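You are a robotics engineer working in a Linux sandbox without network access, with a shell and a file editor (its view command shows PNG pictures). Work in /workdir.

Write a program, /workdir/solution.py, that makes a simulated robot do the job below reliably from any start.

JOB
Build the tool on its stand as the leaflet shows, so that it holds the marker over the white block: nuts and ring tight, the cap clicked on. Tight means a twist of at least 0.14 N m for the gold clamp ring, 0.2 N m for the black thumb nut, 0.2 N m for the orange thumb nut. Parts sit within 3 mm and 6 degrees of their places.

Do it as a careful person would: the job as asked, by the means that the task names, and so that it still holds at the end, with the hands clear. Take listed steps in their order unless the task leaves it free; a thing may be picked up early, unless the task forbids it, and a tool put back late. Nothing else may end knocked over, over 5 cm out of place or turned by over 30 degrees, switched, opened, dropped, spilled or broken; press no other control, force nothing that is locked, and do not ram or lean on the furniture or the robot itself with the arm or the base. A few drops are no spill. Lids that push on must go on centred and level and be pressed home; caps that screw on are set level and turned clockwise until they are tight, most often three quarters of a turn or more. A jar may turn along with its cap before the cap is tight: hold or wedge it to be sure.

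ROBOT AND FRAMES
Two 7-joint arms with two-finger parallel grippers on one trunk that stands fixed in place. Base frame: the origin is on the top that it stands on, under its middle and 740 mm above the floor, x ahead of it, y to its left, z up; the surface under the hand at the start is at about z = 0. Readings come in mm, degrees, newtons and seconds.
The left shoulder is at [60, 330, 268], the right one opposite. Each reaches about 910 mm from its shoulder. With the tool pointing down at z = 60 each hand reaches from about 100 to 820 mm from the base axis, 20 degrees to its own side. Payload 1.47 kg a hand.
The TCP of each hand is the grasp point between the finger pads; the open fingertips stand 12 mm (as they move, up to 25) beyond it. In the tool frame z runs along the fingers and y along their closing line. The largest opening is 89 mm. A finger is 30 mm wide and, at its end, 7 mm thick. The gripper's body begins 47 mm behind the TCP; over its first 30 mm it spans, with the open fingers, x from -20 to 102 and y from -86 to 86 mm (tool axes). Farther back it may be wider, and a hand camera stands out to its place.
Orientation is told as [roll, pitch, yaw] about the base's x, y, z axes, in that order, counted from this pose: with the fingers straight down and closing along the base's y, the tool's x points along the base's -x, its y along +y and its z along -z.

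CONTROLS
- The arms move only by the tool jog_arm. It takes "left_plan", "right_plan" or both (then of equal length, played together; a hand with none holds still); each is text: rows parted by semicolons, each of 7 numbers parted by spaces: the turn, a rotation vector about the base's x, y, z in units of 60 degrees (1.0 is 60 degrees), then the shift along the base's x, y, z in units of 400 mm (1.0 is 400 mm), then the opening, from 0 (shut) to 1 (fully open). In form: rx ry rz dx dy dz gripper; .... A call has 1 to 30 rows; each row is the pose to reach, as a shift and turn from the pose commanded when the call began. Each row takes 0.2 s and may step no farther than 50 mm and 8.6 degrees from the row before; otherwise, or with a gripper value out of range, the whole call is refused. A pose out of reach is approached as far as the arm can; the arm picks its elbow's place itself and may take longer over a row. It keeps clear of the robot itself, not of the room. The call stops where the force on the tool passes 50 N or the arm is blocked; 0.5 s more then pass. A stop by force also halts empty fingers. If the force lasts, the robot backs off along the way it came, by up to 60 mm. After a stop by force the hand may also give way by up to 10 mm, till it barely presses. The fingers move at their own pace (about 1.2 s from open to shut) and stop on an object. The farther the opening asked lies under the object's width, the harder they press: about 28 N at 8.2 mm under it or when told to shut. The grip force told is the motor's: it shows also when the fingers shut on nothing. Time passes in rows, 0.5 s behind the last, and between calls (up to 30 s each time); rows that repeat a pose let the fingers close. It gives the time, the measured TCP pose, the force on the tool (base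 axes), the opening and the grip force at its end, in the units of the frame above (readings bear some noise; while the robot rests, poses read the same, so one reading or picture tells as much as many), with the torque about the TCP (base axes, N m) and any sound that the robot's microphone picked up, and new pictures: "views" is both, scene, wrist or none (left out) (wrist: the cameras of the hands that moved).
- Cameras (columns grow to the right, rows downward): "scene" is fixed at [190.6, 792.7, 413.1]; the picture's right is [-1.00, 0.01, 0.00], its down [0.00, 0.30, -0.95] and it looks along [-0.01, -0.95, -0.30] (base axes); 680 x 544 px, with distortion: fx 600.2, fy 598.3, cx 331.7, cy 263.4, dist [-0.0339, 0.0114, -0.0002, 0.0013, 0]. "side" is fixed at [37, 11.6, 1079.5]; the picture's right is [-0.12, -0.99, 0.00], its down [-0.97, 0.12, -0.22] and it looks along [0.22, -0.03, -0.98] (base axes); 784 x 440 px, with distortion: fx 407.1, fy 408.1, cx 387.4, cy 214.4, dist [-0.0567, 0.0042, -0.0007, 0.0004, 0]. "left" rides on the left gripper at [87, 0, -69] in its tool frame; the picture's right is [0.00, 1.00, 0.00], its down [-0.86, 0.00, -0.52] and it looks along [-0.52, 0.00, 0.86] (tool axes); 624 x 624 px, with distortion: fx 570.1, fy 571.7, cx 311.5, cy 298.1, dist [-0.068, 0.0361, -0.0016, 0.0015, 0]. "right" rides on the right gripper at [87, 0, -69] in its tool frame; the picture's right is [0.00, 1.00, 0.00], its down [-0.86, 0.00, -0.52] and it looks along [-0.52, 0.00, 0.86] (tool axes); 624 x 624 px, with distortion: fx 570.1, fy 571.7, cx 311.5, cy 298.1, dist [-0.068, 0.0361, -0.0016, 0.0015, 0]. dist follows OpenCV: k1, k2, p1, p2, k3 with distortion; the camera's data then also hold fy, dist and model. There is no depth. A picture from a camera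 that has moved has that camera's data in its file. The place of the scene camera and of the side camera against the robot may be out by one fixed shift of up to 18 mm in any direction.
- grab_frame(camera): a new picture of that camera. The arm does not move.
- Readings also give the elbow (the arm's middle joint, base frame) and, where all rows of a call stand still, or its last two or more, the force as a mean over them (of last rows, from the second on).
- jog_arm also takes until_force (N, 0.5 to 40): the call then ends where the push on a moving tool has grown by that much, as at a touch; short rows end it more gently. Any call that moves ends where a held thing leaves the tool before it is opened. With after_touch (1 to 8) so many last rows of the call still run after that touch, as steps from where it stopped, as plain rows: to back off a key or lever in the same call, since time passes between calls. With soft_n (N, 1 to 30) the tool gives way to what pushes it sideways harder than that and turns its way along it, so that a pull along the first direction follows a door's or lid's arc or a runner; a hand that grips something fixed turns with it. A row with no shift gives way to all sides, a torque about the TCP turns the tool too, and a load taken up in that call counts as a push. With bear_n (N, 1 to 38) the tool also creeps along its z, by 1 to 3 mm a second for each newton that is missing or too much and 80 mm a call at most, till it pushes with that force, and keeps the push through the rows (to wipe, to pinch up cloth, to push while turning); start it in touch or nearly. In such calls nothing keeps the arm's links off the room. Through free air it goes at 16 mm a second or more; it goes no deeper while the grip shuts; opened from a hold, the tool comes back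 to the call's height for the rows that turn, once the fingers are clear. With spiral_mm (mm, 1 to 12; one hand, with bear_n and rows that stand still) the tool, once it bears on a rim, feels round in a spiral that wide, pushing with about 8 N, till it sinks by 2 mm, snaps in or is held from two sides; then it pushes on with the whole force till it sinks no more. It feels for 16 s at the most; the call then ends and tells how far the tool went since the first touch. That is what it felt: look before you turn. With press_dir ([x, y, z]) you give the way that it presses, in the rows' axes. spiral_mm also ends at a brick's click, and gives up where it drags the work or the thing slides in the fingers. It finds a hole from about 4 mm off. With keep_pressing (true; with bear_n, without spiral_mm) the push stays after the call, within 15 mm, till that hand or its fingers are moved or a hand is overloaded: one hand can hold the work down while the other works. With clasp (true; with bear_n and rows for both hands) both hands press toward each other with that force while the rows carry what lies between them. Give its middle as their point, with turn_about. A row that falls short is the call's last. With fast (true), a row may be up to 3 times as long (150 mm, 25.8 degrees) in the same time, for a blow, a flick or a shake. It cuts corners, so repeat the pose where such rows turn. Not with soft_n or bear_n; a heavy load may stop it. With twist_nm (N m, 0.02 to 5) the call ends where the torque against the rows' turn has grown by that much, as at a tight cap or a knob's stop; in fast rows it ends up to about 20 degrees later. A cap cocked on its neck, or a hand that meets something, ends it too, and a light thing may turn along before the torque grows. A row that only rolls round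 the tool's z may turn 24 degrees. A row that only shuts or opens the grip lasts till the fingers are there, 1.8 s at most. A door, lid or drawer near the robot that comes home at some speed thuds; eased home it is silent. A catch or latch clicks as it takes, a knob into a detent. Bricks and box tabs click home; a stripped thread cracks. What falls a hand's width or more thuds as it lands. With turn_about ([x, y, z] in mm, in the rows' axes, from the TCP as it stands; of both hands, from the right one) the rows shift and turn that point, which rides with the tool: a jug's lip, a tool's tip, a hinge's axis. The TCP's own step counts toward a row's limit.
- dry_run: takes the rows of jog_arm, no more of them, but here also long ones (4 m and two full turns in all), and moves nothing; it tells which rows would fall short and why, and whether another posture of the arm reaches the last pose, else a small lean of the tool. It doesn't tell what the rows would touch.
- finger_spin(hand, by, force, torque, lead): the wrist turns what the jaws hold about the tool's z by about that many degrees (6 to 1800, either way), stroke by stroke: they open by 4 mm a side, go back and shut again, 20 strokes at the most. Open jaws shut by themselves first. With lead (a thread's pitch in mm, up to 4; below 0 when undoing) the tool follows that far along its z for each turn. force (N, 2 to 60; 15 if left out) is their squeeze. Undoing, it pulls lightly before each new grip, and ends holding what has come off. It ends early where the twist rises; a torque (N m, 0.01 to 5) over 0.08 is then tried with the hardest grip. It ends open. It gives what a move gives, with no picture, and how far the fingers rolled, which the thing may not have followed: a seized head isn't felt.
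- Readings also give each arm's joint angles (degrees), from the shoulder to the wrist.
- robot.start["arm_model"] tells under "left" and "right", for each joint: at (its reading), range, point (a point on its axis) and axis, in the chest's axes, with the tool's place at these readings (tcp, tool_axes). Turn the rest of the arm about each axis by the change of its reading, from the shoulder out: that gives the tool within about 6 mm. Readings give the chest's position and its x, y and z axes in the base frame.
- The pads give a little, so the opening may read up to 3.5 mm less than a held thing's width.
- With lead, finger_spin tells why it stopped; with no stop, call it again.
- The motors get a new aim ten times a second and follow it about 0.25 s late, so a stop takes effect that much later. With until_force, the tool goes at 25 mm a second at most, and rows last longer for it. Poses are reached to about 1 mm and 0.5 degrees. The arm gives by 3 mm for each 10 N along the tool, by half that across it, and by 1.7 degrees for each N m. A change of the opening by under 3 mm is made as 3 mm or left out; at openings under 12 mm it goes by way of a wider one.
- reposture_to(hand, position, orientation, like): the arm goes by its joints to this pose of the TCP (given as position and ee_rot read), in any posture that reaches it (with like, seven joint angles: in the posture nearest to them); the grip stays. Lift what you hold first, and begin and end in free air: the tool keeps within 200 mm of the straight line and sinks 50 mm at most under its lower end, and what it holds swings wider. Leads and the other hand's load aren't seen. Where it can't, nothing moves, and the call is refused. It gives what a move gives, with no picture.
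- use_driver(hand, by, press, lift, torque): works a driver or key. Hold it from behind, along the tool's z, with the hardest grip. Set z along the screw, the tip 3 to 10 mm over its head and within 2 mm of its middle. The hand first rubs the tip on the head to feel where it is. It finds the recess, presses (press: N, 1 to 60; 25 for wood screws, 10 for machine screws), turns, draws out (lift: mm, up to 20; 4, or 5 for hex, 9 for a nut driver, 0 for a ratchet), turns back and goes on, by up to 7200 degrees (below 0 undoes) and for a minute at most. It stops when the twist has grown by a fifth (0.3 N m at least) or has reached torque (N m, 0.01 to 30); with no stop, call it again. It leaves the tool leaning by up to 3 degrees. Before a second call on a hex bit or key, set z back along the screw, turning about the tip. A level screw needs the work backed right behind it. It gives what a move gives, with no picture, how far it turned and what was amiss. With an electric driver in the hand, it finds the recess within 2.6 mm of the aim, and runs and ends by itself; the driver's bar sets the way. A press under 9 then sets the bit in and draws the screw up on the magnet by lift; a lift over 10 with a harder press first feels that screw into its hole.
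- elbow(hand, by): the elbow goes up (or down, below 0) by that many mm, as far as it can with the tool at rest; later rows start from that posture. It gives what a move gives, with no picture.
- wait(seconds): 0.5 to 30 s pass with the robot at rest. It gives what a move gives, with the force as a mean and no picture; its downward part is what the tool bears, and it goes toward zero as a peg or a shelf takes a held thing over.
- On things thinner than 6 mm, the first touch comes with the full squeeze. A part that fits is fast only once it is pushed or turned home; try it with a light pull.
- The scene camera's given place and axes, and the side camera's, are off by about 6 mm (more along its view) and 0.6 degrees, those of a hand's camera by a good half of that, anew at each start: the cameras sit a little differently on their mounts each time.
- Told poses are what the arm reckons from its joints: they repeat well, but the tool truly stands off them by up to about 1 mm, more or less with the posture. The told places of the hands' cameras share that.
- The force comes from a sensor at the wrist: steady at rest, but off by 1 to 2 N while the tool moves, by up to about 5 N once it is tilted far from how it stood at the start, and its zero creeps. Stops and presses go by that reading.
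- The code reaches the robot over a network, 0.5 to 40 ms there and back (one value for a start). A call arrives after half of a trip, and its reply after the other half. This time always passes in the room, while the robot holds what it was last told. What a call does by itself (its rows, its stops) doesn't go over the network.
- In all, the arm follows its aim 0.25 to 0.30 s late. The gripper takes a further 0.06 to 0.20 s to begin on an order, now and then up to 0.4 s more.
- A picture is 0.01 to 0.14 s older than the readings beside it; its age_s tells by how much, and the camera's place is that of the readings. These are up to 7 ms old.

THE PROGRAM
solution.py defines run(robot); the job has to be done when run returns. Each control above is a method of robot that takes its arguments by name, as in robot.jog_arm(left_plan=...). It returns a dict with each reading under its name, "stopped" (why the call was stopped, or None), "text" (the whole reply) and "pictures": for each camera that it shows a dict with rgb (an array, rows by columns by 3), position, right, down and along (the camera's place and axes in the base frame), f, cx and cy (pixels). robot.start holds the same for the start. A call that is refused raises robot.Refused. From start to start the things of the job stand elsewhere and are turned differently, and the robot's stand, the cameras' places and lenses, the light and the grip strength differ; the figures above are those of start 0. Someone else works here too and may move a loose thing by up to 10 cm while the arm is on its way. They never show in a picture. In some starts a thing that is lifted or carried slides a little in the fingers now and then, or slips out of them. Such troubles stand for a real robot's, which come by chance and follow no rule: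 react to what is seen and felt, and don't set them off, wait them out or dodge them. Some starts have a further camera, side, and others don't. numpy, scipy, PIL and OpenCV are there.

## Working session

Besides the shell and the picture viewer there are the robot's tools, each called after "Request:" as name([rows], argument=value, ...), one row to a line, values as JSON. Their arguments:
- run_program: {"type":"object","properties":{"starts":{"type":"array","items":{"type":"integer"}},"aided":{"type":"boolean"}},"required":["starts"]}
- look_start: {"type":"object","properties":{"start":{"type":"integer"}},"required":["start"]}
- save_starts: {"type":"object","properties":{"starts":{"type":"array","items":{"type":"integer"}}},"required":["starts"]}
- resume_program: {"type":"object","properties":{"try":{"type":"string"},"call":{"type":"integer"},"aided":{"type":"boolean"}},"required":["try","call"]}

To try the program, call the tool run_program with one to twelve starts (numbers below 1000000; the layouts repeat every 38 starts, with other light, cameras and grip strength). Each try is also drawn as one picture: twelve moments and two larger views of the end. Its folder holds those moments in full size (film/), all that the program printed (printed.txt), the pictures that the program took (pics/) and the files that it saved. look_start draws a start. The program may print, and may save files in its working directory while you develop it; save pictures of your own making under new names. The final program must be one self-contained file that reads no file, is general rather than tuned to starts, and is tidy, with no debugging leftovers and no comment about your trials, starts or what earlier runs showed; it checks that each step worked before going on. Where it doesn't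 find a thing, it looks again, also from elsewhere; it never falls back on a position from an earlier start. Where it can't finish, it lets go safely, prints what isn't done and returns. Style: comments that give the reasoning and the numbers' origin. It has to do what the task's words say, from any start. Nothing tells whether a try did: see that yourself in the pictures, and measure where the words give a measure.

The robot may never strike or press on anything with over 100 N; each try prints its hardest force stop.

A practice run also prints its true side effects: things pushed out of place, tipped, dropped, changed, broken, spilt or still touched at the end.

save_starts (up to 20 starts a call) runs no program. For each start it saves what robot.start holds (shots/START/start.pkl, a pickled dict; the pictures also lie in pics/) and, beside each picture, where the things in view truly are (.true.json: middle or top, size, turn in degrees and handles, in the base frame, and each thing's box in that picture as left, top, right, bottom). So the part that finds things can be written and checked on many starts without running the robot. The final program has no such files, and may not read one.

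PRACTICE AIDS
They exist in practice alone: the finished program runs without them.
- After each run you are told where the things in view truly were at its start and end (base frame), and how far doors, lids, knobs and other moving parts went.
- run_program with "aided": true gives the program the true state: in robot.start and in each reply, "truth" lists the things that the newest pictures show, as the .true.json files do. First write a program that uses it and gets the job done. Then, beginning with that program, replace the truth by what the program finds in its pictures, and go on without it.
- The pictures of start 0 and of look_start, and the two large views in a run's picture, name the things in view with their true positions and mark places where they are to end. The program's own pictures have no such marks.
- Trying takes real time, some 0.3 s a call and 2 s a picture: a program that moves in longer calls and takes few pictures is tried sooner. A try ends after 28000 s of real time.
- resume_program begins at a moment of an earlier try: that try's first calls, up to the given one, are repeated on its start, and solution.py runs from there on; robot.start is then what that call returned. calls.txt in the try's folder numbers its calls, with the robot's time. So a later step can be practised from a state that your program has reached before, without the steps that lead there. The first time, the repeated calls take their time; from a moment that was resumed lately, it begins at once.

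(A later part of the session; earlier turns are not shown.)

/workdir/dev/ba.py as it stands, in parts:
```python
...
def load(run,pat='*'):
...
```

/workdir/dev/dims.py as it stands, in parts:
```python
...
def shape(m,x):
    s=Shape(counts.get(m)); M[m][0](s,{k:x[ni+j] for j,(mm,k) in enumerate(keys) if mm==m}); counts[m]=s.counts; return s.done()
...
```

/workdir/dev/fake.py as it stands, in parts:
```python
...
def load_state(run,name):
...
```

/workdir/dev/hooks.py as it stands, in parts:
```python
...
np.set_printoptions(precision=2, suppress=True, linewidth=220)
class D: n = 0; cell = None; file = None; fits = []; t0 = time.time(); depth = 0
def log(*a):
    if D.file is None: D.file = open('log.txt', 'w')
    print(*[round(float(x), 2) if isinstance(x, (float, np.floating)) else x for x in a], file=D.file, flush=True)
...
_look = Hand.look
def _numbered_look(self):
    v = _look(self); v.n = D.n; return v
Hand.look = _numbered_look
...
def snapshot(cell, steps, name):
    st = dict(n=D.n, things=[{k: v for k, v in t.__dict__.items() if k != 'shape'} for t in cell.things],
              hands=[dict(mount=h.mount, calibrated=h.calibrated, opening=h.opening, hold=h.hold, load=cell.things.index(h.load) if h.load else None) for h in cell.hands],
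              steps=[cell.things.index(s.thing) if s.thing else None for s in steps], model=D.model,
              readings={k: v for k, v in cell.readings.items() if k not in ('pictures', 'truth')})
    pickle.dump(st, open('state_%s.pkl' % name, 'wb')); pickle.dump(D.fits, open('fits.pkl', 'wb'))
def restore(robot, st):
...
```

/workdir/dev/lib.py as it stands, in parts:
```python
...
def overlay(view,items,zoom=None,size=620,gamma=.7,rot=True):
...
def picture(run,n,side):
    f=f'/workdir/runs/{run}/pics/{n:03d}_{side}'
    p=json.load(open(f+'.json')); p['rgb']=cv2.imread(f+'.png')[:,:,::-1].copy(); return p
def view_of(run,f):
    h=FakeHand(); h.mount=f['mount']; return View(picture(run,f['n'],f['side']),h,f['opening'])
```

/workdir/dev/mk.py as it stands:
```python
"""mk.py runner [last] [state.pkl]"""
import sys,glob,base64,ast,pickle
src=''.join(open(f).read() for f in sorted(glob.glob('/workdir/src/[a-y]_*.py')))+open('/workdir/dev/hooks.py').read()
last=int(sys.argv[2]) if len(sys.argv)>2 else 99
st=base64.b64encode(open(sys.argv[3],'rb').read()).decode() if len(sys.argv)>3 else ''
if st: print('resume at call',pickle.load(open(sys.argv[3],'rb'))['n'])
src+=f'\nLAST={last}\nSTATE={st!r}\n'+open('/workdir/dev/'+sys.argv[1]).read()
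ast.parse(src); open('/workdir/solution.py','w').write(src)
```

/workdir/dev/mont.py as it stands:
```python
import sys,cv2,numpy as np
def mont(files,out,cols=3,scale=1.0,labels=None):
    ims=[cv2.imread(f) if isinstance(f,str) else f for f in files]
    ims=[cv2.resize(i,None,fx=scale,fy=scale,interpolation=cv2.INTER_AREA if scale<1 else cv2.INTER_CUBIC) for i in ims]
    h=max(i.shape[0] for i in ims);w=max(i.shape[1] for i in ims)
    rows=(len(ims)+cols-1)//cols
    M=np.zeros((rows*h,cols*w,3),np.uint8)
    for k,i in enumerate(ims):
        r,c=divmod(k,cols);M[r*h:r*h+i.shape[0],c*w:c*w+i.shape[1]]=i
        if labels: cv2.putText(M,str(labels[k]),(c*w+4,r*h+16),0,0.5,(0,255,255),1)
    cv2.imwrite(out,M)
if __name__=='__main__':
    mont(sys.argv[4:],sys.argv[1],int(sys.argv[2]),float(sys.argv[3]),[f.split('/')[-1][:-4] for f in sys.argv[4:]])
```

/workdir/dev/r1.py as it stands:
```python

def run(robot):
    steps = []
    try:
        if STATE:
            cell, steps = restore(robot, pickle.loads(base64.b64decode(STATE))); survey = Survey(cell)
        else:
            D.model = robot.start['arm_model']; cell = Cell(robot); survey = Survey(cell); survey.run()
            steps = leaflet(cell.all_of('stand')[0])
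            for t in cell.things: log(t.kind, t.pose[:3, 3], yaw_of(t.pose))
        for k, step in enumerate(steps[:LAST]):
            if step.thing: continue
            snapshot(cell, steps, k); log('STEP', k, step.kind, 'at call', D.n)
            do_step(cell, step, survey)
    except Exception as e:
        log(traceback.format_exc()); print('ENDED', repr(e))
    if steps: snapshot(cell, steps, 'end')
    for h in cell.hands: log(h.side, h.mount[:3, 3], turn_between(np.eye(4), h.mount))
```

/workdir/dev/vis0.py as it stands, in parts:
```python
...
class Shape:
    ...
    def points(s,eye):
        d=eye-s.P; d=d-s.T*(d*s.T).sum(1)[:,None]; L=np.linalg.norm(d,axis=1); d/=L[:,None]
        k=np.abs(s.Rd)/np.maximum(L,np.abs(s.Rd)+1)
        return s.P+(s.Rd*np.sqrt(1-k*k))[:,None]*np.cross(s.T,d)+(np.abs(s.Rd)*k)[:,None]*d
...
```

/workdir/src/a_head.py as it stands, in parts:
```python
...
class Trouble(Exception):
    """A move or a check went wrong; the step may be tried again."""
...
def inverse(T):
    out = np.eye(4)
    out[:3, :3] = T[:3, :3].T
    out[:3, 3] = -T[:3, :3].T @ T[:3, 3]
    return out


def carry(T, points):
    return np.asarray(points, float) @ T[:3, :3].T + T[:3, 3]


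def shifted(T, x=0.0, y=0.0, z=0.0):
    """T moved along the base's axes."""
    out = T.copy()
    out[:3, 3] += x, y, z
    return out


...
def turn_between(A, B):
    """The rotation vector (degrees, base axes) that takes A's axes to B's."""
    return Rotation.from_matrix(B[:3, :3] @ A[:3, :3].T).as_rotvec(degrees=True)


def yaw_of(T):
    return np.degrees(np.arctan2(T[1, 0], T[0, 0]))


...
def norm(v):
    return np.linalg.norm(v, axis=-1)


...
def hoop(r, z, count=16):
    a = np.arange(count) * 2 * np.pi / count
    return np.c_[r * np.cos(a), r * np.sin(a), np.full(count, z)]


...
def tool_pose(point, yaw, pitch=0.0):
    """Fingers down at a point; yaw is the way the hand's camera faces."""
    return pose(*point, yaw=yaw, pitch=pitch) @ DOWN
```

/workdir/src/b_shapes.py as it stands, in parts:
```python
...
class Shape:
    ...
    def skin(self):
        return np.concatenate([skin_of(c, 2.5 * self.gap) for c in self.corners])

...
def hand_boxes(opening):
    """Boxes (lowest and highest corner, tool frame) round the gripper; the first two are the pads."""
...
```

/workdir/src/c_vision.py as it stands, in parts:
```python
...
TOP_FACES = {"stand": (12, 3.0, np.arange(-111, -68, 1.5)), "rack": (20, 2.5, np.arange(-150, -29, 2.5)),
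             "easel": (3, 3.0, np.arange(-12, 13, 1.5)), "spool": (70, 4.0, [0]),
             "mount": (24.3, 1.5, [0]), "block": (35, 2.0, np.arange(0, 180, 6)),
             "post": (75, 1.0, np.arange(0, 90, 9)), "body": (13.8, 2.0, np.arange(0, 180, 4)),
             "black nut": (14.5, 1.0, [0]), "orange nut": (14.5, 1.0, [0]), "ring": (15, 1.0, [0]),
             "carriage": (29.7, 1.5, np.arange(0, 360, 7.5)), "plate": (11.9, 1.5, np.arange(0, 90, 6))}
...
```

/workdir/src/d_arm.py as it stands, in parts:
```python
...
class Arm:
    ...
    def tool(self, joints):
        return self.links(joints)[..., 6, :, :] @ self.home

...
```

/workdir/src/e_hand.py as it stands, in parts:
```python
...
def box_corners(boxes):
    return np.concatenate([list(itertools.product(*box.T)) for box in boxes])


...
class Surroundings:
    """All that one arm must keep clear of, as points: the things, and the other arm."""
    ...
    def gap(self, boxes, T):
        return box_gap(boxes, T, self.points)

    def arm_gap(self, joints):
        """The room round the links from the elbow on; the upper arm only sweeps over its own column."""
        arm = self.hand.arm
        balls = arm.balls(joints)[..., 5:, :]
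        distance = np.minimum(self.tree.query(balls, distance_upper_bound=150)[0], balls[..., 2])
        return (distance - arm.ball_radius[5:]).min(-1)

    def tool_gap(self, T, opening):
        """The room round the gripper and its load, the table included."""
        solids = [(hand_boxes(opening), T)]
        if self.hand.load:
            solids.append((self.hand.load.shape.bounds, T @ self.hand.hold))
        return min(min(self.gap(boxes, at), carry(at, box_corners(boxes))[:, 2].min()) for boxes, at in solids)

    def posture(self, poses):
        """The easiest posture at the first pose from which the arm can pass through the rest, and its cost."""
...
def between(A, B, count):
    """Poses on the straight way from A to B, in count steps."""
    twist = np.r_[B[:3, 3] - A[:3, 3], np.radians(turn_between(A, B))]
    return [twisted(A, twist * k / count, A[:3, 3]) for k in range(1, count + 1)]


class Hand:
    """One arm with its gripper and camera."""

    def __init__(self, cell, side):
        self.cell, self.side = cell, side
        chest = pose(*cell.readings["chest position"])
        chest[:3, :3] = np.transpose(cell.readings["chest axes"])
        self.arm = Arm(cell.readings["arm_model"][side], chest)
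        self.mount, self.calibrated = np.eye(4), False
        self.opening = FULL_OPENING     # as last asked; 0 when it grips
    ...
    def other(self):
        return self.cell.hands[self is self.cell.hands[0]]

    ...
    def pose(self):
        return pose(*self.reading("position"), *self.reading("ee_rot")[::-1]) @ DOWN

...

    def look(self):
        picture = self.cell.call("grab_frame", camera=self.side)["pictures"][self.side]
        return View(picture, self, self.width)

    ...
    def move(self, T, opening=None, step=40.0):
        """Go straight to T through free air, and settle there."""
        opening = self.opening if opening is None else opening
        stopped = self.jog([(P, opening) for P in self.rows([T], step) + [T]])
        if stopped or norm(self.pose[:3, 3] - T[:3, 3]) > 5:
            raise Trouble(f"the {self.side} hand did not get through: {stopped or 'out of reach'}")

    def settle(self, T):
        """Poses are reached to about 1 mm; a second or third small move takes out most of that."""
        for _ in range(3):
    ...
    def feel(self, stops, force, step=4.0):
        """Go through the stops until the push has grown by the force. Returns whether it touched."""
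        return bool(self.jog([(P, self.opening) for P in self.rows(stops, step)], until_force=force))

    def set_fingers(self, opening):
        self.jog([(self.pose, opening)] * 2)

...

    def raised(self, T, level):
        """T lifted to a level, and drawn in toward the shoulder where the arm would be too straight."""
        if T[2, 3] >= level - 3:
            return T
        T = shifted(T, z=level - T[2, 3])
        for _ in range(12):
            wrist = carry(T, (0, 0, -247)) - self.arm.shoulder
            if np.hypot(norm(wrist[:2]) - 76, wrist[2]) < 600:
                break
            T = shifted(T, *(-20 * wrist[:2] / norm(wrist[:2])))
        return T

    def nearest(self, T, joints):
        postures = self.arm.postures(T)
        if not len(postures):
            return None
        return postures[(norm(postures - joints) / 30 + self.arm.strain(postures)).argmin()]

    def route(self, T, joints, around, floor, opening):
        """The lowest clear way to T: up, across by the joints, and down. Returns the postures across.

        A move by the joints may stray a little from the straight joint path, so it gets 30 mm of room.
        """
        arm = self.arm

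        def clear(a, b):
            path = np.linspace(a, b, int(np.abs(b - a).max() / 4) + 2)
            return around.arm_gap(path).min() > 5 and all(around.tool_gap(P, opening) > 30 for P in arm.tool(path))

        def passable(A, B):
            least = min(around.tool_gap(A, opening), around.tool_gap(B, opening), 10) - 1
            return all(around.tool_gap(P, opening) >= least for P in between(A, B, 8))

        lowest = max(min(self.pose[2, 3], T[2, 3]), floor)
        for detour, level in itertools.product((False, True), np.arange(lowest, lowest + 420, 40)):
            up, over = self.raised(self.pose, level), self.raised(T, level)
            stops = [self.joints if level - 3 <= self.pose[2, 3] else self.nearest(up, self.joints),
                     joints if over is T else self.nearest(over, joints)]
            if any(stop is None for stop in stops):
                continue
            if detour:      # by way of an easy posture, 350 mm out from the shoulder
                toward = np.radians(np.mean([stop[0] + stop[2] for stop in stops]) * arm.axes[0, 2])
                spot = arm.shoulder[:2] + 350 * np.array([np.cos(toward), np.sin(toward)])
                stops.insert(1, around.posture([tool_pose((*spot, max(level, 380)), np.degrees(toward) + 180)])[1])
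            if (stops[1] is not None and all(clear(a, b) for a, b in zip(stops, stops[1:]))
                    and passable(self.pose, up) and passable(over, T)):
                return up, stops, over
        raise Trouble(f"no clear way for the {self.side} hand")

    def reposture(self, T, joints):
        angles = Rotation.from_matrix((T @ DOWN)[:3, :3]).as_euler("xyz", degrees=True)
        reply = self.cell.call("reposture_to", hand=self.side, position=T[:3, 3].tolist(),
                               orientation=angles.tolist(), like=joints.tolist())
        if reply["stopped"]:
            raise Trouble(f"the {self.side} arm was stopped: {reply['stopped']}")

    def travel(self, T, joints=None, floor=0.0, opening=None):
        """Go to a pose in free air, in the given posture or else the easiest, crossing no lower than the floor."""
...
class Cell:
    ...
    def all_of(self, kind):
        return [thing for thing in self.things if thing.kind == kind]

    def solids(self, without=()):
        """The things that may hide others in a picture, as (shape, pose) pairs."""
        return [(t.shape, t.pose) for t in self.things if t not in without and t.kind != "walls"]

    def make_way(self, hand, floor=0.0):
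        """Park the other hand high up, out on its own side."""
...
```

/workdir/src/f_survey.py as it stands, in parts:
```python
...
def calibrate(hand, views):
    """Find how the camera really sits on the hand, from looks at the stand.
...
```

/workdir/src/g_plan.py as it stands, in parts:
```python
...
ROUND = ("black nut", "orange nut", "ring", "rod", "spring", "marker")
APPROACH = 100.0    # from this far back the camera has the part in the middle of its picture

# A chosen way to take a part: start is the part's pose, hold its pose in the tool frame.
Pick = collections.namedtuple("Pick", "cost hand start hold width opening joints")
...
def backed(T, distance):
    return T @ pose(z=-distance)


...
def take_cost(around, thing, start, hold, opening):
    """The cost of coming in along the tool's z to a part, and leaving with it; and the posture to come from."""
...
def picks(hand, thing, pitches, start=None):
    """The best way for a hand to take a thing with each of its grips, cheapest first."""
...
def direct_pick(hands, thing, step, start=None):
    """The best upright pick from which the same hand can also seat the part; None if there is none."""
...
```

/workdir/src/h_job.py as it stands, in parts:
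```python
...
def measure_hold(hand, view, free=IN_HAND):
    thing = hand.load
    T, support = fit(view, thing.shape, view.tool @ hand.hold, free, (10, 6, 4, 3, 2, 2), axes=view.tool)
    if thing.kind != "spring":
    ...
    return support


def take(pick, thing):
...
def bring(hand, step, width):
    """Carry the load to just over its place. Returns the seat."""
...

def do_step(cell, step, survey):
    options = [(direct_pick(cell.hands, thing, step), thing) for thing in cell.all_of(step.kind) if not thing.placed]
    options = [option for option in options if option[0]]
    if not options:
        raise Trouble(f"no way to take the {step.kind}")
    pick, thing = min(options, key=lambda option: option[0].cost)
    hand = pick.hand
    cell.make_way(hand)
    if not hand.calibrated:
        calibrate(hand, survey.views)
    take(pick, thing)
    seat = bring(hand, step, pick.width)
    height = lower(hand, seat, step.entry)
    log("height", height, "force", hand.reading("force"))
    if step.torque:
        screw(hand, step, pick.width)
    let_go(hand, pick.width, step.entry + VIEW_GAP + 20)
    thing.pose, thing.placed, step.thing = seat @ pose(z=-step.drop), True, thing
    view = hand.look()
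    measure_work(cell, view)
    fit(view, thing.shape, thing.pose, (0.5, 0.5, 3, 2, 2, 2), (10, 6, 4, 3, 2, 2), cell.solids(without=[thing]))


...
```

View /workdir/start0/pics/000_scene.png

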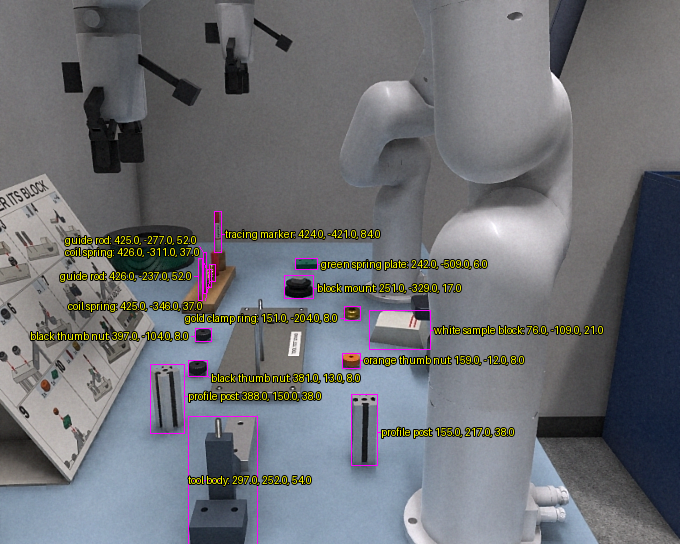

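```bash
cd /workdir; df -h . | tail -1; python - <<'E'
import pickle
s=pickle.load(open('shots/0/start.pkl','rb'))
print(s['arm_model']['left']['range'], s['arm_model']['right']['range'])
E
python - <<'E'
import re
p='/workdir/src/e_hand.py'; s=open(p).read()
old=s[s.index("    def route(self"):s.index("    def reposture(self")]
new='''    def route(self, T, joints, around, floor, opening):
        """The lowest clear way to T: up, across by the joints, and down. Returns the postures across."""
        arm = self.arm

        def clear(a, b):
            """A move by the joints may stray a little from the straight joint path, so it gets 20 mm of room."""
            path = np.linspace(a, b, int(np.abs(b - a).max() / 4) + 2)
            if around.arm_gap(path).min() < 5:
                return False
            poses = arm.tool(path)
            least = max(min(20, *(around.tool_gap(poses[k], opening) - 2 for k in (0, -1))), 7)
            return all(around.tool_gap(P, opening) > least for P in poses)

        def passable(A, B):
            least = min(around.tool_gap(A, opening), around.tool_gap(B, opening), 10) - 1
            return all(around.tool_gap(P, opening) >= least for P in between(A, B, 8))

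        lowest = max(min(self.pose[2, 3], T[2, 3]), floor)
        if norm(T[:2, 3] - self.pose[:2, 3]) > 20 or norm(turn_between(self.pose, T)) > 20:
            lowest = max(lowest, *(P[2, 3] - self.lowest_point(P, opening) + OVER_PARTS for P in (self.pose, T)))
        for detour, level in itertools.product((False, True), np.arange(lowest, lowest + 420, 40)):
            up, over = self.raised(self.pose, level), self.raised(T, level)
            stops = [self.joints if level - 3 <= self.pose[2, 3] else self.nearest(up, self.joints),
                     joints if over is T else self.nearest(over, joints)]
            if any(stop is None for stop in stops):
                continue
            if detour:      # by way of an easy posture, 350 mm out from the shoulder
                toward = np.radians(np.mean([stop[0] + stop[2] for stop in stops]) * arm.axes[0, 2])
                spot = arm.shoulder[:2] + 350 * np.array([np.cos(toward), np.sin(toward)])
                stops.insert(1, around.posture([tool_pose((*spot, max(level, 380)), np.degrees(toward) + 180)])[1])
            if (stops[1] is not None and all(clear(a, b) for a, b in zip(stops, stops[1:]))
                    and passable(self.pose, up) and passable(over, T)):
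                return up, stops, over
        raise Trouble(f"no clear way for the {self.side} hand")

'''
s=s.replace(old,new)
s=s.replace('''        solids = [(hand_boxes(opening), T)]
        if self.hand.load:
            solids.append((self.hand.load.shape.bounds, T @ self.hand.hold))
        return min(min(self.gap(boxes, at), carry(at, box_corners(boxes))[:, 2].min()) for boxes, at in solids)
''','''        return min(self.hand.lowest_point(T, opening), *(self.gap(*solid) for solid in self.hand.bulk(T, opening)))
''')
s=s.replace('''    def look(self):''','''    def bulk(self, T, opening):
        """The boxes round the gripper and its load at the tool pose T, each set with its frame."""
        return [(hand_boxes(opening), T)] + ([(self.load.shape.bounds, T @ self.hold)] if self.load else [])

    def lowest_point(self, T, opening):
        return min(carry(at, box_corners(boxes))[:, 2].min() for boxes, at in self.bulk(T, opening))

    def look(self):''')
s=s.replace('''class Hand:
    """One arm''','''OVER_PARTS = 114.0      # the hands cross the bench above the tallest loose part, the body (108 mm)


class Hand:
    """One arm''')
open(p,'w').write(s)
p='/workdir/src/g_plan.py'; s=open(p).read()
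s=s.replace("APPROACH = 100.0    # from this far back the camera has the part in the middle of its picture","APPROACH = 115.0    # from this far back the camera has the part near the middle of its picture")
open(p,'w').write(s)
p='/workdir/dev/hooks.py'; s=open(p).read()
s=s.replace("v = _look(self); v.n = D.n; return v","v = _look(self); v.n = D.n; D.looks.append(D.n); return v").replace("depth = 0","looks = []")
s=s.replace("pickle.dump(D.fits, open('fits.pkl', 'wb'))","pickle.dump((D.fits, D.looks), open('fits.pkl', 'wb'))")
open(p,'w').write(s)
p='/workdir/dev/lib.py'; s=open(p).read()
s=s.replace("""    f=f'/workdir/runs/{run}/pics/{n:03d}_{side}'
""","""    looks=pickle.load(open(f'/workdir/runs/{run}/fits.pkl','rb'))[1]
    f=sorted(glob.glob(f'/workdir/runs/{run}/pics/*.json'),key=lambda f:int(os.path.basename(f).split('_')[0]))[looks.index(n)-len(looks)][:-5]
""")
open(p,'w').write(s)
E
cat > dev/sf.py <<'E'
"""sf.py run [call numbers...]: overlay of the logged fits -> view/a.png"""
from lib import *
from mont import mont
run=sys.argv[1]; fits,looks=pickle.load(open(f'/workdir/runs/{run}/fits.pkl','rb')); ims=[];lab=[]
zoom=int(os.environ.get('Z',40)); size=int(os.environ.get('S',400))
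for a in sys.argv[2:]:
    n=int(a.rstrip('r')); F=[f for f in fits if f['n']==n]
    if a.endswith('r') or not F:
        ims.append(cv2.resize(cv2.rotate((255*(picture(run,n,'')['rgb'][:,:,::-1]/255.)**.7).astype(np.uint8),cv2.ROTATE_180),(size,size),interpolation=cv2.INTER_AREA)); lab.append(a); continue
    last={}
    for f in F: last[f['who'],f['kind']]=f
    for f in last.values():
        ims.append(overlay(view_of(run,f),[(f['kind'],f['T'])]+[(k,f['T']@inverse(f['T0'])@T) for k,T in f['riders']],zoom,size)); lab.append(f"{n} {f['who']} {f['kind']} {f['sup']:.2f}")
mont(ims,'/workdir/view/a.png',min(len(ims),int(os.environ.get('C',4))),1,lab)
E
time python dev/t8.py 006_start0 006_start15 006_start21 006_start23 | cut -c1-170
```

```text
/dev/vda        252G  1.9G   80G   3% /
[[-175.0, 175.0], [-116.0, 118.0], [-175.0, 175.0], [-3.0, 181.0], [-175.0, 175.0], [-95.0, 178.0], [-175.0, 175.0]] [[-175.0, 175.0], [-116.0, 118.0], [-175.0, 175.0], [-3.0, 181.0], [-175.0, 175.0], [-95.0, 178.0], [-175.0, 175.0]]
mount left 3.19 0.96 71.6 [ 65.  52.  17.  56. -14.  74.  82.] [ 64.  23.   0. 113.   0.  45.   4.] seat yaw -150 1.3
block left 1.48 0.12 70 [ 86.   1.  -0. 130.   0.  49.  67.] [ 64.  17.   0. 114.   0.  49. 154.] seat yaw 0 0.2
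post left 0.1 0.1 40.9 [ 28. -15.   0. 140.   0.  56.  76.] [ 50. -20.   0. 138.   0.  62. 140.] seat yaw 0 0.7
post left 9.2 0.1 40.9 [ -36.  -63.   41.  159. -143.  -79. -107.] [ 55. -11.   0. 130.   0.  61. 145.] seat yaw 0 0.3
body right 0.0 0.0 33.7 [ 68.  39.   0.  73.   0.  68. -23.] [ 50. -19.  -0. 142.  -0.  57. 140.] seat yaw 180 0.1
black nut left 0.56 0.56 41.8 [ 52.  20.  -0. 104.   0.  55.  31.] [ 50. -17.  -0. 143.   0.  54. -25.] seat yaw -165 3.5
black nut left 1.39 1.25 41.8 [ 44.   3.  -0. 128.   0.  49.  47.] [ 55.  -8.  -0. 135.   0.  54. -35.] seat yaw 180 1.2
rod left 0.51 0.51 22 [ 57.  46.  -0.  53.   0.  81. 145.] [ 64.   5.   0. 108.   0.  67. -41.] seat yaw 165 3.0
rod right 0.78 0.78 22 [  8. -16.  -0. 136.  -0.  60.  -5.] [ 40. -29.  -0. 141.  -0.  68. 100.] seat yaw -150 1.4
carriage right 0.96 0.68 63.7 [ 10.  16.   0. 108.  -0.  55.  77.] [ 42. -32.  -0. 140.  -0.  72. 132.] seat yaw 180 0.1
spring right 1.05 1.01 26.4 [   4.  -16.   -0.  142.   -0.   54. -100.] [ 20. -37.  19. 141.  12.  75. 153.] seat yaw 150 2.2
spring right 0.93 0.9 26.4 [ -2. -16.  -0. 142.  -0.  54. -90.] [ 40. -29.  -0. 138.  -0.  72. 100.] seat yaw -150 1.0
plate right 1.17 0.28 64 [-45. -39.  -0. 165.  -0.  54.  39.] [ 44. -30.  -0. 139.  -0.  71. 134.] seat yaw 180 0.2
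orange nut left 0.67 0.67 41.8 [ 74. -15.   0. 147.   0.  48.  10.] [ 61.   1.   0. 110.   0.  69. -29.] seat yaw 180 2.0
marker right 0.0 0.0 28.2 [-14. -18.  -0. 134.  -0.  64.   2.] [ 36. -38.  -0. 141.  -0.  77. -54.] seat yaw 0 0.8
ring right 10.05 1.28 43 [145. -66. -51. 163. 133. -77.  11.] [ 36. -38.  -0. 139.  -0.  79.  -9.] seat yaw -45 1.5
cap right 0.97 0.73 30 [ -8. -16.  -0. 141.  -0.  55.  83.] [ 36. -38.  -0. 136.   0.  82.   6.] seat yaw -60 0.6
mount left 1.49 1.49 71.6 [59. 32.  0. 87.  0. 60. -9.] [ 71.  28.   0. 105.  -0.  47. 116.] seat yaw -45 1.5
block right 3.23 3.21 70 [-50. -19.  -0. 150.  -0.  49. 125.] [ 35. -46.  -0. 173.   0.  53. 125.] seat yaw 180 0.2
post right 0.1 0.1 40.9 [  60.   50.    0.   49.   -0.   81. -106.] [ 61. -18.   0. 137.   0.  61. -29.] seat yaw 0 0.5
post left 10.63 0.1 40.9 [ 79. -64. -37. 161. 147. -79. -90.] [ 65.  -7.  -0. 126.   0.  61. -25.] seat yaw 180 0.2
body left 0.61 0.0 33.7 [  66.  -32.    0.  158.    0.   55. -111.] [ 67.   2.   0. 120.   0.  58. -22.] seat yaw 180 0.1
black nut right 0.56 0.56 41.8 [ 57.  17.   0. 109.   0.  54. -42.] [ 61. -15.   0. 141.   0.  54.   1.] seat yaw -30 2.6
black nut left 10.96 1.25 41.8 [  21.  -66.   45.  166. -138.  -76.  106.] [ 65.  -5.  -0. 131.   0.  54. -25.] seat yaw 180 0.8
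rod right 0.51 0.51 22 [ -7. -36.  -0. 151.   0.  65. 115.] [ 44. -52.  -0. 154.  -0.  78. 148.] seat yaw 165 2.6
rod right 0.78 0.78 22 [  0. -34.   0. 150.   0.  64. 108.] [ 39. -46.   0. 151.   0.  74.  98.] seat yaw -150 1.3
carriage right 9.4 0.69 63.7 [-108.  -66.   50.  162. -134.  -79.   -8.] [ 41. -49.   0. 149.   0.  79. -49.] seat yaw 0 0.1
spring right 0.92 0.89 26.4 [-12. -34.  -0. 156.  -0.  58. -69.] [ 26. -53.  13. 150.  10.  83. 152.] seat yaw 150 2.0
spring right 0.93 0.9 26.4 [-19. -35.  -0. 156.  -0.  58. -91.] [ 39. -46.   0. 148.   0.  78.  99.] seat yaw -150 1.0
plate right 10.93 0.39 60 [  30.  -66.   44.  168. -139.  -75.  106.] [  44.  -46.   -0.  149.   -0.   77. -136.] seat yaw 90 0.1
orange nut right 1.5 0.67 41.8 [  76.   12.    0.  116.   -0.   52. -134.] [ 46. -45.   0. 147.   0.  77. -14.] seat yaw -30 1.9
marker right 0.0 0.0 28.2 [-34. -35.   0. 147.   0.  68. -47.] [ 32. -55.  -0. 149.   0.  85. -58.] seat yaw 0 0.8
ring right 1.28 1.28 43 [ -4.  -0.  -0. 132.   0.  49. 103.] [ 32. -54.   0. 147.   0.  87. 107.] seat yaw -165 1.3
cap right 0.97 0.73 30 [-27. -34.   0. 155.   0.  59.  80.] [ 32. -53.  -0. 144.  -0.  90. 137.] seat yaw 165 0.6
mount left 0.96 0.96 71.6 [  64.   51.    0.   56.   -0.   73. -145.] [  64.   22.    0.  113.    0.   45. -101.] seat yaw 105 1.5
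block right 8.62 0.04 70 [ 89. -66. -52. 161. 132. -78. -17.] [ 38. -25.  -0. 161.   0.  45. 128.] seat yaw 180 0.2
post left 0.1 0.1 40.9 [  3. -35.  -0. 155.   0.  60. 129.] [ 50. -20.   0. 139.   0.  62. -40.] seat yaw 180 0.5
post left 0.1 0.1 40.9 [-14. -28.  -0. 150.   0.  58. -72.] [ 55. -11.   0. 131.   0.  61. -35.] seat yaw 180 0.2
body right 0.03 0.0 33.7 [ 54.  18.   0. 105.  -0.  57. -64.] [ 50. -19.  -0. 142.   0.  57. 140.] seat yaw 180 0.1
black nut right 0.56 0.56 41.8 [ 71.  15.   0. 112.   0.  53.  97.] [ 59.  -1.  -0. 127.   0.  54. 119.] seat yaw -150 3.1
black nut left 3.16 1.25 41.8 [ -7. -46.   0. 168.   0.  58. 124.] [ 55.  -9.   0. 135.   0.  54. -35.] seat yaw 180 1.0
rod right 0.51 0.51 22 [  4. -14.  -0. 134.   0.  60. 112.] [ 44. -34.  -0. 145.   0.  70. 149.] seat yaw 165 2.8
rod right 0.78 0.78 22 [ 10. -13.  -0. 133.   0.  60. 148.] [ 40. -29.  -0. 141.   0.  68. 100.] seat yaw -150 1.4
carriage right 9.17 0.68 63.7 [ 49. -67. -53. 160. 132. -79.  45.] [ 43. -32.  -0. 140.   0.  72. 133.] seat yaw 180 0.1
spring right 1.06 1.02 26.4 [  0. -11.  -0. 137.  -0.  54. -71.] [ 20. -37.  19. 141.  12.  75. 153.] seat yaw 150 2.3
spring right 0.93 0.9 26.4 [ -5. -11.  -0. 138.  -0.  54. -91.] [ 41. -29.  -0. 138.   0.  72. 101.] seat yaw -150 1.1
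plate right 0.28 0.28 64 [-44. -17.  -0. 150.  -0.  47. -27.] [ 45. -30.  -0. 139.  -0.  71. -46.] seat yaw 0 0.1
orange nut NONE [112.15 248.46] [('left', 4.6), ('left', 8.3), ('right', 3.9), ('right', 5.2)] 2.5
marker right 0.0 0.0 28.2 [-17. -13.  -0. 130.   0.  64. 137.] [ 36. -38.  -0. 141.   0.  77. 126.] seat yaw 180 0.8
ring right 1.28 1.28 43 [ -7. -26.  -0. 156.   0.  50. 131.] [ 36. -38.  -0. 139.   0.  79. 111.] seat yaw -165 1.4
cap right 0.97 0.73 30 [-11. -11.  -0. 137.   0.  55.  83.] [ 36. -38.  -0. 136.   0.  82. 141.] seat yaw 165 0.6
mount left 0.96 0.96 71.6 [66. 29.  0. 92. -0. 59. 18.] [ 59.   9.  -0. 133.   0.  38.  59.] seat yaw -90 1.7
block left 4.81 0.04 70 [ 80.  11.   0. 117.  -0.  52.  -4.] [ 58.   2.   0. 134.  -0.  44. -32.] seat yaw 180 0.2
post left 0.1 0.1 40.9 [-15.  -5.  -0. 130.  -0.  55.  -6.] [ 38. -35.   0. 150.   0.  66. 129.] seat yaw 0 0.5
post right 2.27 0.1 40.9 [ 77.  10.   0. 112.  -0.  58. 123.] [ 61.   3.   0. 115.  -0.  62. -29.] seat yaw 0 0.4
body left 0.0 0.0 33.7 [  4. -22.   0. 151.   0.  52.  92.] [ 51. -18.   0. 141.   0.  57. 141.] seat yaw 0 0.1
black nut left 0.56 0.56 41.8 [ 35.  -2.   0. 133.  -0.  48. 149.] [ 38. -33.   0. 155.   0.  58. 114.] seat yaw -15 2.7
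black nut left 10.03 1.25 41.8 [-100.  -66.   50.  163. -134.  -77.  -46.] [ 46. -24.  -0. 149.  -0.  55. -44.] seat yaw 180 0.8
rod left 0.51 0.51 22 [ 52.  19.  -0.  95.  -0.  66. 138.] [ 59. -12.  -0. 126.  -0.  65. -46.] seat yaw 165 3.2
rod right 0.78 0.78 22 [ 24. -15.  -0. 135.  -0.  60. 119.] [ 51. -15.  -0. 129.  -0.  65. 111.] seat yaw -150 1.4
carriage right 1.18 0.68 63.7 [ 41.  -2.  -0. 132.  -0.  50.  36.] [ 53. -17.  -0. 128.  -0.  69. 143.] seat yaw 180 0.1
spring left 0.76 0.73 26.4 [ 55.  35.   0.  77.  -0.  68. 141.] [ 59. -13.  -0. 124.  -0.  69. -61.] seat yaw 150 2.9
spring right 0.93 0.9 26.4 [ 16. -14.   0. 140.   0.  54. -85.] [ 51. -15.  -0. 126.  -0.  69. 111.] seat yaw -150 1.4
plate right 0.28 0.28 64 [-26. -30.  -0. 160.  -0.  50.  75.] [ 55. -15.  -0. 127.  -0.  68. -36.] seat yaw 0 0.1
orange nut NONE [135.21 282.01] [('left', 5.6), ('left', 11.2), ('right', 3.9)] 2.0
marker right 0.0 0.0 28.2 [  4. -17.  -0. 133.  -0.  64. -22.] [ 49. -24.  -0. 131.  -0.  73. -41.] seat yaw 0 0.8
ring right 9.8 1.28 43 [ -88.  -66.   53.  161. -131.  -77.   49.] [  49.  -25.    0.  129.    0.   75. -116.] seat yaw 75 1.4
cap right 0.97 0.73 30 [ 10. -14.  -0. 140.  -0.  55.  89.] [ 49. -25.  -0. 127.  -0.  78. -71.] seat yaw 30 0.9
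real	2m8.048s
user	2m7.110s
sys	0m1.265s
```

```bash
cd /workdir; cat >> src/g_plan.py <<'E'


def free_spot(pick, thing, step):
    """A place on the table where this pick can set the part down and an upright pick can take it on.

    Returns the part's pose there and the posture above it, or None.
    """
    hand, cell = pick.hand, pick.hand.cell
    around = Surroundings(hand, skip=[thing])
    x0, y0 = cell.all_of("stand")[0].pose[:2, 3]
    spots = np.array([(x, y) for x in np.arange(180, x0 + 240, 20) for y in y0 + np.arange(-420, 421, 20)])
    room = cKDTree(around.points[around.points[:, 2] < 250, :2]).query(spots)[0] - norm(thing.shape.skin[:, :2]).max()
    # Best is a spot with room round it, near the stand, and about 400 mm from this shoulder.
    cost = (room.clip(max=70) / -25 + norm(spots - (x0, y0)) / 300
            + np.abs(norm(spots - hand.arm.shoulder[:2]) - 400) / 150)
    tried = []
    for spot in spots[room > 15][np.argsort(cost[room > 15])]:
        if len(tried) == 8:
            break
        if all(norm(spot - other) > 70 for other in tried):
            tried.append(spot)
            options = [(*take_cost(around, thing, T, pick.hold, pick.opening), T)
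                       for T in (pose(*spot, 0, yaw) for yaw in range(0, 360, 30))]
            for strain, joints, T in sorted(options, key=lambda option: option[0])[:2]:
                if strain < EASY and (onward := direct_pick(cell.hands, thing, step, T)) and onward.cost < EASY:
                    return T, joints
    return None


def plans(cell, step):
    """Ways to begin a step, best first, as (thing, pick, spot). With a spot, the part is first moved there."""
    loose = [thing for thing in cell.all_of(step.kind) if not thing.placed]
    direct = sorted(((thing, pick, None) for thing in loose for hand in cell.hands
                     if (pick := direct_pick([hand], thing, step))), key=lambda plan: plan[1].cost)
    yield from (plan for plan in direct if plan[1].cost < EASY)
    if step.kind in TOP_FACES:
        leaning = sorted(((thing, pick) for thing in loose for hand in cell.hands
                          for pick in picks(hand, thing, (0, -15, 15, -30, 30, -45, 45))[:3]), key=lambda plan: plan[1].cost)
        yield from ((thing, pick, spot) for thing, pick in leaning if (spot := free_spot(pick, thing, step)))
    yield from (plan for plan in direct if plan[1].cost >= EASY)
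E
python - <<'E'
p='/workdir/src/g_plan.py'; s=open(p).read()
s=s.replace("# A chosen way to take a part","EASY = 6.0          # a plan that costs more has a joint near its end or a finger close to something\n\n# A chosen way to take a part")
open(p,'w').write(s)
p='/workdir/src/h_job.py'; s=open(p).read()
a=s.index("def do_step"); b=s.index("    seat = bring(hand, step, pick.width)")
s=s[:a]+'''def set_down(hand, pick, spot, joints):
    """Stand the load on the table."""
    thing = hand.load
    hand.travel(backed(spot @ inverse(hand.hold), APPROACH), joints)
    measure_hold(hand, hand.look())
    T = spot @ inverse(hand.hold)
    hand.move(backed(T, 8), step=25)
    hand.feel([shifted(T, z=-4)], 4, step=2)
    thing.pose = pose(*(hand.pose @ hand.hold)[:2, 3], 0, yaw_of(spot))
    hand.set_fingers(pick.opening)
    hand.load = None
    hand.move(backed(hand.pose, APPROACH), step=25)


def fetch(cell, step, survey):
    """Get a part for the step into a hand that can seat it."""
    for _ in range(3):
        plan = next(plans(cell, step), None)
        if plan is None:
            break
        thing, pick, spot = plan
        hand = pick.hand
        log("plan", thing.kind, hand.side, pick.cost, "relay" if spot else "")
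        cell.make_way(hand)
        if not hand.calibrated:
            calibrate(hand, survey.views)
        take(pick, thing)
        if spot is None:
            return pick
        set_down(hand, pick, *spot)
    raise Trouble(f"no way to take the {step.kind}")


def do_step(cell, step, survey):
    pick = fetch(cell, step, survey)
    hand, thing = pick.hand, pick.hand.load
'''+s[b:]
open(p,'w').write(s)
E
python dev/mk.py r1.py 6
```

```text
(no output)
```

Request:
run_program(starts=[0])

```text
start 0: the program ran to its end; ended at 89 s after 40 calls; force stops 0; side effects: none; picture: runs/008_start0/film.png
truly, at the start (base frame, mm): block mount middle [251.0, -329.0, 17.0], turned -27.0 degrees; white sample block middle [76.0, -109.0, 21.0], turned 161.0 degrees; profile post middle [388.0, 150.0, 38.0], turned -132.0 degrees; profile post middle [155.0, 217.0, 38.0], turned 3.0 degrees; tool body middle [297.0, 252.0, 54.0], turned 91.0 degrees; guide rod middle [426.0, -237.0, 52.0], turned -91.0 degrees; coil spring middle [426.0, -311.0, 37.0], turned -91.0 degrees; guide rod middle [425.0, -277.0, 52.0], turned -91.0 degrees; coil spring middle [425.0, -346.0, 37.0], turned -91.0 degrees; marker carriage middle [590.0, -248.0, 18.0], turned -66.0 degrees; green spring plate middle [242.0, -509.0, 6.0], turned -84.0 degrees; tracing marker middle [424.0, -421.0, 84.0], turned -91.0 degrees; black thumb nut middle [381.0, 13.0, 8.0], turned 177.0 degrees; black thumb nut middle [397.0, -104.0, 8.0], turned -133.0 degrees; orange thumb nut middle [159.0, -12.0, 8.0], turned 122.0 degrees; gold clamp ring middle [151.0, -204.0, 8.0], turned 133.0 degrees
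truly, at the end (base frame, mm): block mount middle [251.0, -329.0, 17.0], turned -27.0 degrees; white sample block middle [76.0, -109.0, 21.0], turned 161.0 degrees; profile post middle [388.0, 150.0, 38.0], turned -132.0 degrees; profile post middle [155.0, 217.0, 38.0], turned 3.0 degrees; tool body middle [297.0, 252.0, 54.0], turned 91.0 degrees; guide rod middle [426.0, -237.0, 52.0], turned -91.0 degrees; coil spring middle [426.0, -311.0, 37.0], turned -91.0 degrees; guide rod middle [425.0, -277.0, 52.0], turned -91.0 degrees; coil spring middle [425.0, -346.0, 37.0], turned -91.0 degrees; marker carriage middle [590.0, -248.0, 18.0], turned -66.0 degrees; green spring plate middle [242.0, -509.0, 6.0], turned -84.0 degrees; tracing marker middle [424.0, -421.0, 84.0], turned -91.0 degrees; black thumb nut middle [381.0, 13.0, 8.0], turned 177.0 degrees; black thumb nut middle [397.0, -104.0, 8.0], turned -133.0 degrees; orange thumb nut middle [159.0, -12.0, 8.0], turned 122.0 degrees; gold clamp ring middle [151.0, -204.0, 8.0], turned 133.0 degrees
ENDED Trouble('no clear way for the left hand')
```

```bash
cd /workdir; grep -v "^    " runs/008_start0/log.txt | tail -22 | cut -c1-150; cat > /tmp/a.py <<'E'
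import sys; sys.path.insert(0,'/workdir/dev')
from fake import *
cell,steps=load_state('008_start0','end')
thing,pick,spot=next(plans(cell,steps[0])); h=pick.hand
T=backed(pick.start@inverse(pick.hold),APPROACH); A=Surroundings(h)
print(T[:3,3],pick.joints,h.joints,h.other.joints)
for lv in range(130,500,40):
    over=h.raised(T,lv); q=h.nearest(over,pick.joints)
    path=np.linspace(h.joints,q,12)
    print(lv,over[:3,3],A.tool_gap(over,88),A.tool_gap(over,71),A.arm_gap(path).min().round(),np.array([A.tool_gap(P,88) for P in h.arm.tool(path)]).round(),np.array([A.tool_gap(P,88) for P in between(over,T,8)]).round())
E
python /tmp/a.py
```

```text
spring [ 426.95 -348.28   20.  ] -91.54
cap [ 426.01 -383.27   20.  ] -91.54
marker [ 424.93 -423.26   23.  ] -91.54
STEP 0 mount at call 34
plan mount left 3.27 
  #35 t83/84 rep l 1  [290.2, -65.9, 219.9] [0.0, -0.3, -0.1] F [0.1, 0.4, 0.2] M [-0.06, 0.02, 0.01] w 88.8 0.0
  #36 look left
  #37 t86/88 rep l 1  [290.4, -65.4, 219.8] [-0.2, 0.1, 120.0] F [0.1, -0.1, 0.1] M [0.01, 0.0, -0.01] w 88.8 0.0
  #38 look left
  #39 t89/91 rep l 1  [290.1, -65.5, 220.0] [0.1, 0.1, -120.1] F [-0.1, 0.2, 0.2] M [-0.02, -0.02, 0.01] w 88.8 0.1
  #40 look left
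Traceback (most recent call last):
  File "solution.py", line 1775, in run
  File "solution.py", line 1680, in do_step
  File "solution.py", line 1672, in fetch
  File "solution.py", line 1581, in take
  File "solution.py", line 1126, in travel
  File "solution.py", line 1109, in route
<run_path>.Trouble: no clear way for the left hand

left [-0.5  -0.97  1.6 ] [ 0.24 -0.05  0.03]
right [0. 0. 0.] [0. 0. 0.]
[ 250.2  -330.81  139.19] [ 64.95  52.32  17.59  55.38 -14.4   74.11  -7.77] [ 49.1  -1.8  10.6 120.3   0.2  61.4 119.5] [-80.6 -33.   -2.4 107.8  -1.5 105.4 -67.9]
130 [ 250.2  -330.81  139.19] 11.281476661926943 16.70991025466046 17.0 [60. 60. 60. 60. 60. 60. 52. 36. 17.  9.  9. 11.] [11. 11. 11. 11. 11. 11. 11. 11.]
170 [ 239.12 -292.37  170.  ] 0.0 0.0 26.0 [60. 60. 60. 60. 60. 60. 52. 36. 16.  1.  0.  0.] [ 0.  0.  0.  0.  2.  6.  8. 11.]
210 [ 233.59 -273.15  210.  ] 0.0 0.0 19.0 [60. 60. 60. 60. 60. 60. 51. 35. 18.  2.  0.  0.] [ 0.  0.  0.  0.  0.  0.  6. 11.]
250 [ 233.59 -273.15  250.  ] 0.0 0.0 32.0 [60. 60. 60. 60. 60. 60. 48. 31. 14.  2.  0.  0.] [ 0.  0.  0.  0.  0.  0.  3. 11.]
290 [ 228.05 -253.93  290.  ] 0.0 0.0 47.0 [60. 60. 60. 60. 60. 60. 46. 23.  4.  0.  0.  0.] [ 0.  0.  0.  0.  0.  0.  1. 11.]
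330 [ 222.51 -234.71  330.  ] 0.0 0.0 42.0 [60. 60. 60. 60. 60. 60. 60. 36. 16.  5.  0.  0.] [ 0.  0.  0.  0.  0.  0.  0. 11.]
370 [ 211.44 -196.28  370.  ] 21.12084211743305 25.82412751024931 51.0 [60. 60. 60. 60. 60. 60. 59. 40. 28. 22. 25. 21.] [ 9.  0.  0.  0.  0.  0.  0. 11.]
410 [ 205.91 -177.06  410.  ] 24.18440050161488 29.92106242358655 54.0 [60. 60. 60. 60. 60. 60. 60. 49. 46. 46. 36. 24.] [24.  8.  0.  0.  0.  0.  0. 11.]
450 [ 194.83 -138.62  450.  ] 19.542167974204627 25.41351933597436 65.0 [60. 60. 60. 60. 60. 60. 60. 60. 60. 47. 30. 20.] [25. 24.  8.  0.  0.  0.  0. 11.]
490 [ 183.76 -100.19  490.  ] 32.029191735477895 36.46976431146405 87.0 [60. 60. 60. 60. 60. 60. 60. 60. 57. 40. 30. 32.] [20. 25. 27.  1.  0.  0.  0. 11.]
```

```bash
cd /workdir; python - <<'E'
p='/workdir/src/e_hand.py'; s=open(p).read()
old=s[s.index("    def raised(self"):s.index("    def reposture(self")]
new='''    def exit(self, T, joints, level, around, opening):
        """A straight way from T up to a level, and a little aside if that gives more room or reach.

        Returns the pose and the posture at its end, or None.
        """
        best, least = (-np.inf, None), min(around.tool_gap(T, opening), 10) - 1
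        for aside in np.r_[[(0, 0, 0)], hoop(60, 0, 8), hoop(130, 0, 8), hoop(220, 0, 8)]:
            P = shifted(T, *aside[:2], max(level - T[2, 3], 0))
            if norm(P[:3, 3] - T[:3, 3]) < 3:
                P, posture = T, joints
            else:
                postures = self.arm.postures(P)
                postures = postures[np.abs(postures - joints).max(1) < 60]
                if not len(postures):
                    continue
                posture = postures[(norm(postures - joints) / 30 + self.arm.strain(postures)).argmin()]
            strained = max(self.arm.strain(posture) - self.arm.strain(joints), 0)
            merit = min(around.tool_gap(P, opening), 25) - norm(aside) / 15 - 4 * strained
            if merit > best[0] and all(around.tool_gap(Q, opening) >= least for Q in between(T, P, 8)):
                best = merit, (P, posture)
            if best[0] > 21:
                break
        return best[1]

    def route(self, T, joints, around, floor, opening):
        """The lowest clear way to T: up, across by the joints, and down. Returns the ends and the postures across."""
        arm = self.arm

        def clear(a, b):
            """A move by the joints may stray a little from the straight joint path, so it gets 20 mm of room."""
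            path = np.linspace(a, b, int(np.abs(b - a).max() / 4) + 2)
            if around.arm_gap(path).min() < 5:
                return False
            poses = arm.tool(path)
            least = max(min(20, *(around.tool_gap(poses[k], opening) - 2 for k in (0, -1))), 7)
            return all(around.tool_gap(P, opening) > least for P in poses)

        lowest = max(min(self.pose[2, 3], T[2, 3]), floor)
        if norm(T[:2, 3] - self.pose[:2, 3]) > 20 or norm(turn_between(self.pose, T)) > 20:
            lowest = max(lowest, *(P[2, 3] - self.lowest_point(P, opening) + OVER_PARTS for P in (self.pose, T)))
        for detour, level in itertools.product((False, True), np.arange(lowest, lowest + 420, 40)):
            ends = self.exit(self.pose, self.joints, level, around, opening), self.exit(T, joints, level, around, opening)
            if None in ends:
                continue
            (up, over), stops = zip(*ends)
            if detour:      # by way of an easy posture, 350 mm out from the shoulder
                toward = np.radians(np.mean([stop[0] + stop[2] for stop in stops]) * arm.axes[0, 2])
                spot = arm.shoulder[:2] + 350 * np.array([np.cos(toward), np.sin(toward)])
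                easy = around.posture([tool_pose((*spot, max(level, 380)), np.degrees(toward) + 180)])[1]
                stops = stops[0], easy, stops[1]
            if stops[1] is not None and all(clear(a, b) for a, b in zip(stops, stops[1:])):
                return up, stops, over
        raise Trouble(f"no clear way for the {self.side} hand")

'''
s=s.replace(old,new)
s=s.replace('''        opening = self.opening if opening is None else opening
        up, stops, over = self.route(T, joints, around, floor, max(self.width, opening))
        if norm(up[:3, 3] - self.pose[:3, 3]) > 1:
            self.move(up)
        if abs(opening - self.opening) > 1:
            self.set_fingers(opening)
''','''        if opening is not None and opening < self.opening - 1:
            self.set_fingers(opening)
        up, stops, over = self.route(T, joints, around, floor, max(self.width, opening or 0))
        if norm(up[:3, 3] - self.pose[:3, 3]) > 1:
            self.move(up)
        if opening is not None and opening > self.opening + 1:
            self.set_fingers(opening)
''')
open(p,'w').write(s)
E
cat > /tmp/a.py <<'E'
import sys; sys.path.insert(0,'/workdir/dev')
from fake import *
import time
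cell,steps=load_state('008_start0','end')
thing,pick,spot=next(plans(cell,steps[0])); h=pick.hand
T=backed(pick.start@inverse(pick.hold),APPROACH); A=Surroundings(h); t=time.time()
up,st,over=h.route(T,pick.joints,A,0,71); print(up[:3,3],over[:3,3],T[:3,3],time.time()-t)
E
python /tmp/a.py;  python dev/mk.py r1.py 6 runs/008_start0/state_end.pkl
```

```text
[290.1 -65.5 220. ] [ 310.2  -330.81  139.19] [ 250.2  -330.81  139.19] 0.12139272689819336
resume at call 40
```

Request:
resume_program(try="008_start0", call=40)

```text
start 0: the program ran to its end; ended at 225 s after 91 calls; force stops 0; side effects: none; picture: runs/009_start0/film.png
truly, at the start (base frame, mm): block mount middle [251.0, -329.0, 17.0], turned -27.0 degrees; white sample block middle [76.0, -109.0, 21.0], turned 161.0 degrees; profile post middle [388.0, 150.0, 38.0], turned -132.0 degrees; profile post middle [155.0, 217.0, 38.0], turned 3.0 degrees; tool body middle [297.0, 252.0, 54.0], turned 91.0 degrees; guide rod middle [426.0, -237.0, 52.0], turned -91.0 degrees; coil spring middle [426.0, -311.0, 37.0], turned -91.0 degrees; guide rod middle [425.0, -277.0, 52.0], turned -91.0 degrees; coil spring middle [425.0, -346.0, 37.0], turned -91.0 degrees; marker carriage middle [590.0, -248.0, 18.0], turned -66.0 degrees; green spring plate middle [242.0, -509.0, 6.0], turned -84.0 degrees; tracing marker middle [424.0, -421.0, 84.0], turned -91.0 degrees; black thumb nut middle [381.0, 13.0, 8.0], turned 177.0 degrees; black thumb nut middle [397.0, -104.0, 8.0], turned -133.0 degrees; orange thumb nut middle [159.0, -12.0, 8.0], turned 122.0 degrees; gold clamp ring middle [151.0, -204.0, 8.0], turned 133.0 degrees
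truly, at the end (base frame, mm): block mount middle [290.0, -150.0, 29.0], turned -90.0 degrees; white sample block middle [290.0, -150.0, 57.0], turned -89.0 degrees; profile post middle [291.0, 51.0, 50.0], turned -90.0 degrees; profile post middle [290.0, -5.0, 50.0], turned 0.0 degrees; tool body middle [297.0, 252.0, 54.0], turned 91.0 degrees; guide rod middle [426.0, -237.0, 52.0], turned -91.0 degrees; coil spring middle [426.0, -311.0, 37.0], turned -91.0 degrees; guide rod middle [425.0, -277.0, 52.0], turned -91.0 degrees; coil spring middle [425.0, -346.0, 37.0], turned -91.0 degrees; marker carriage middle [590.0, -248.0, 18.0], turned -66.0 degrees; green spring plate middle [242.0, -509.0, 6.0], turned -84.0 degrees; tracing marker middle [424.0, -421.0, 84.0], turned -91.0 degrees; black thumb nut middle [381.0, 13.0, 8.0], turned 177.0 degrees; black thumb nut middle [397.0, -104.0, 8.0], turned -133.0 degrees; orange thumb nut middle [159.0, -12.0, 8.0], turned 122.0 degrees; gold clamp ring middle [151.0, -204.0, 8.0], turned 133.0 degrees
ENDED Trouble('the body is not where it was')
```

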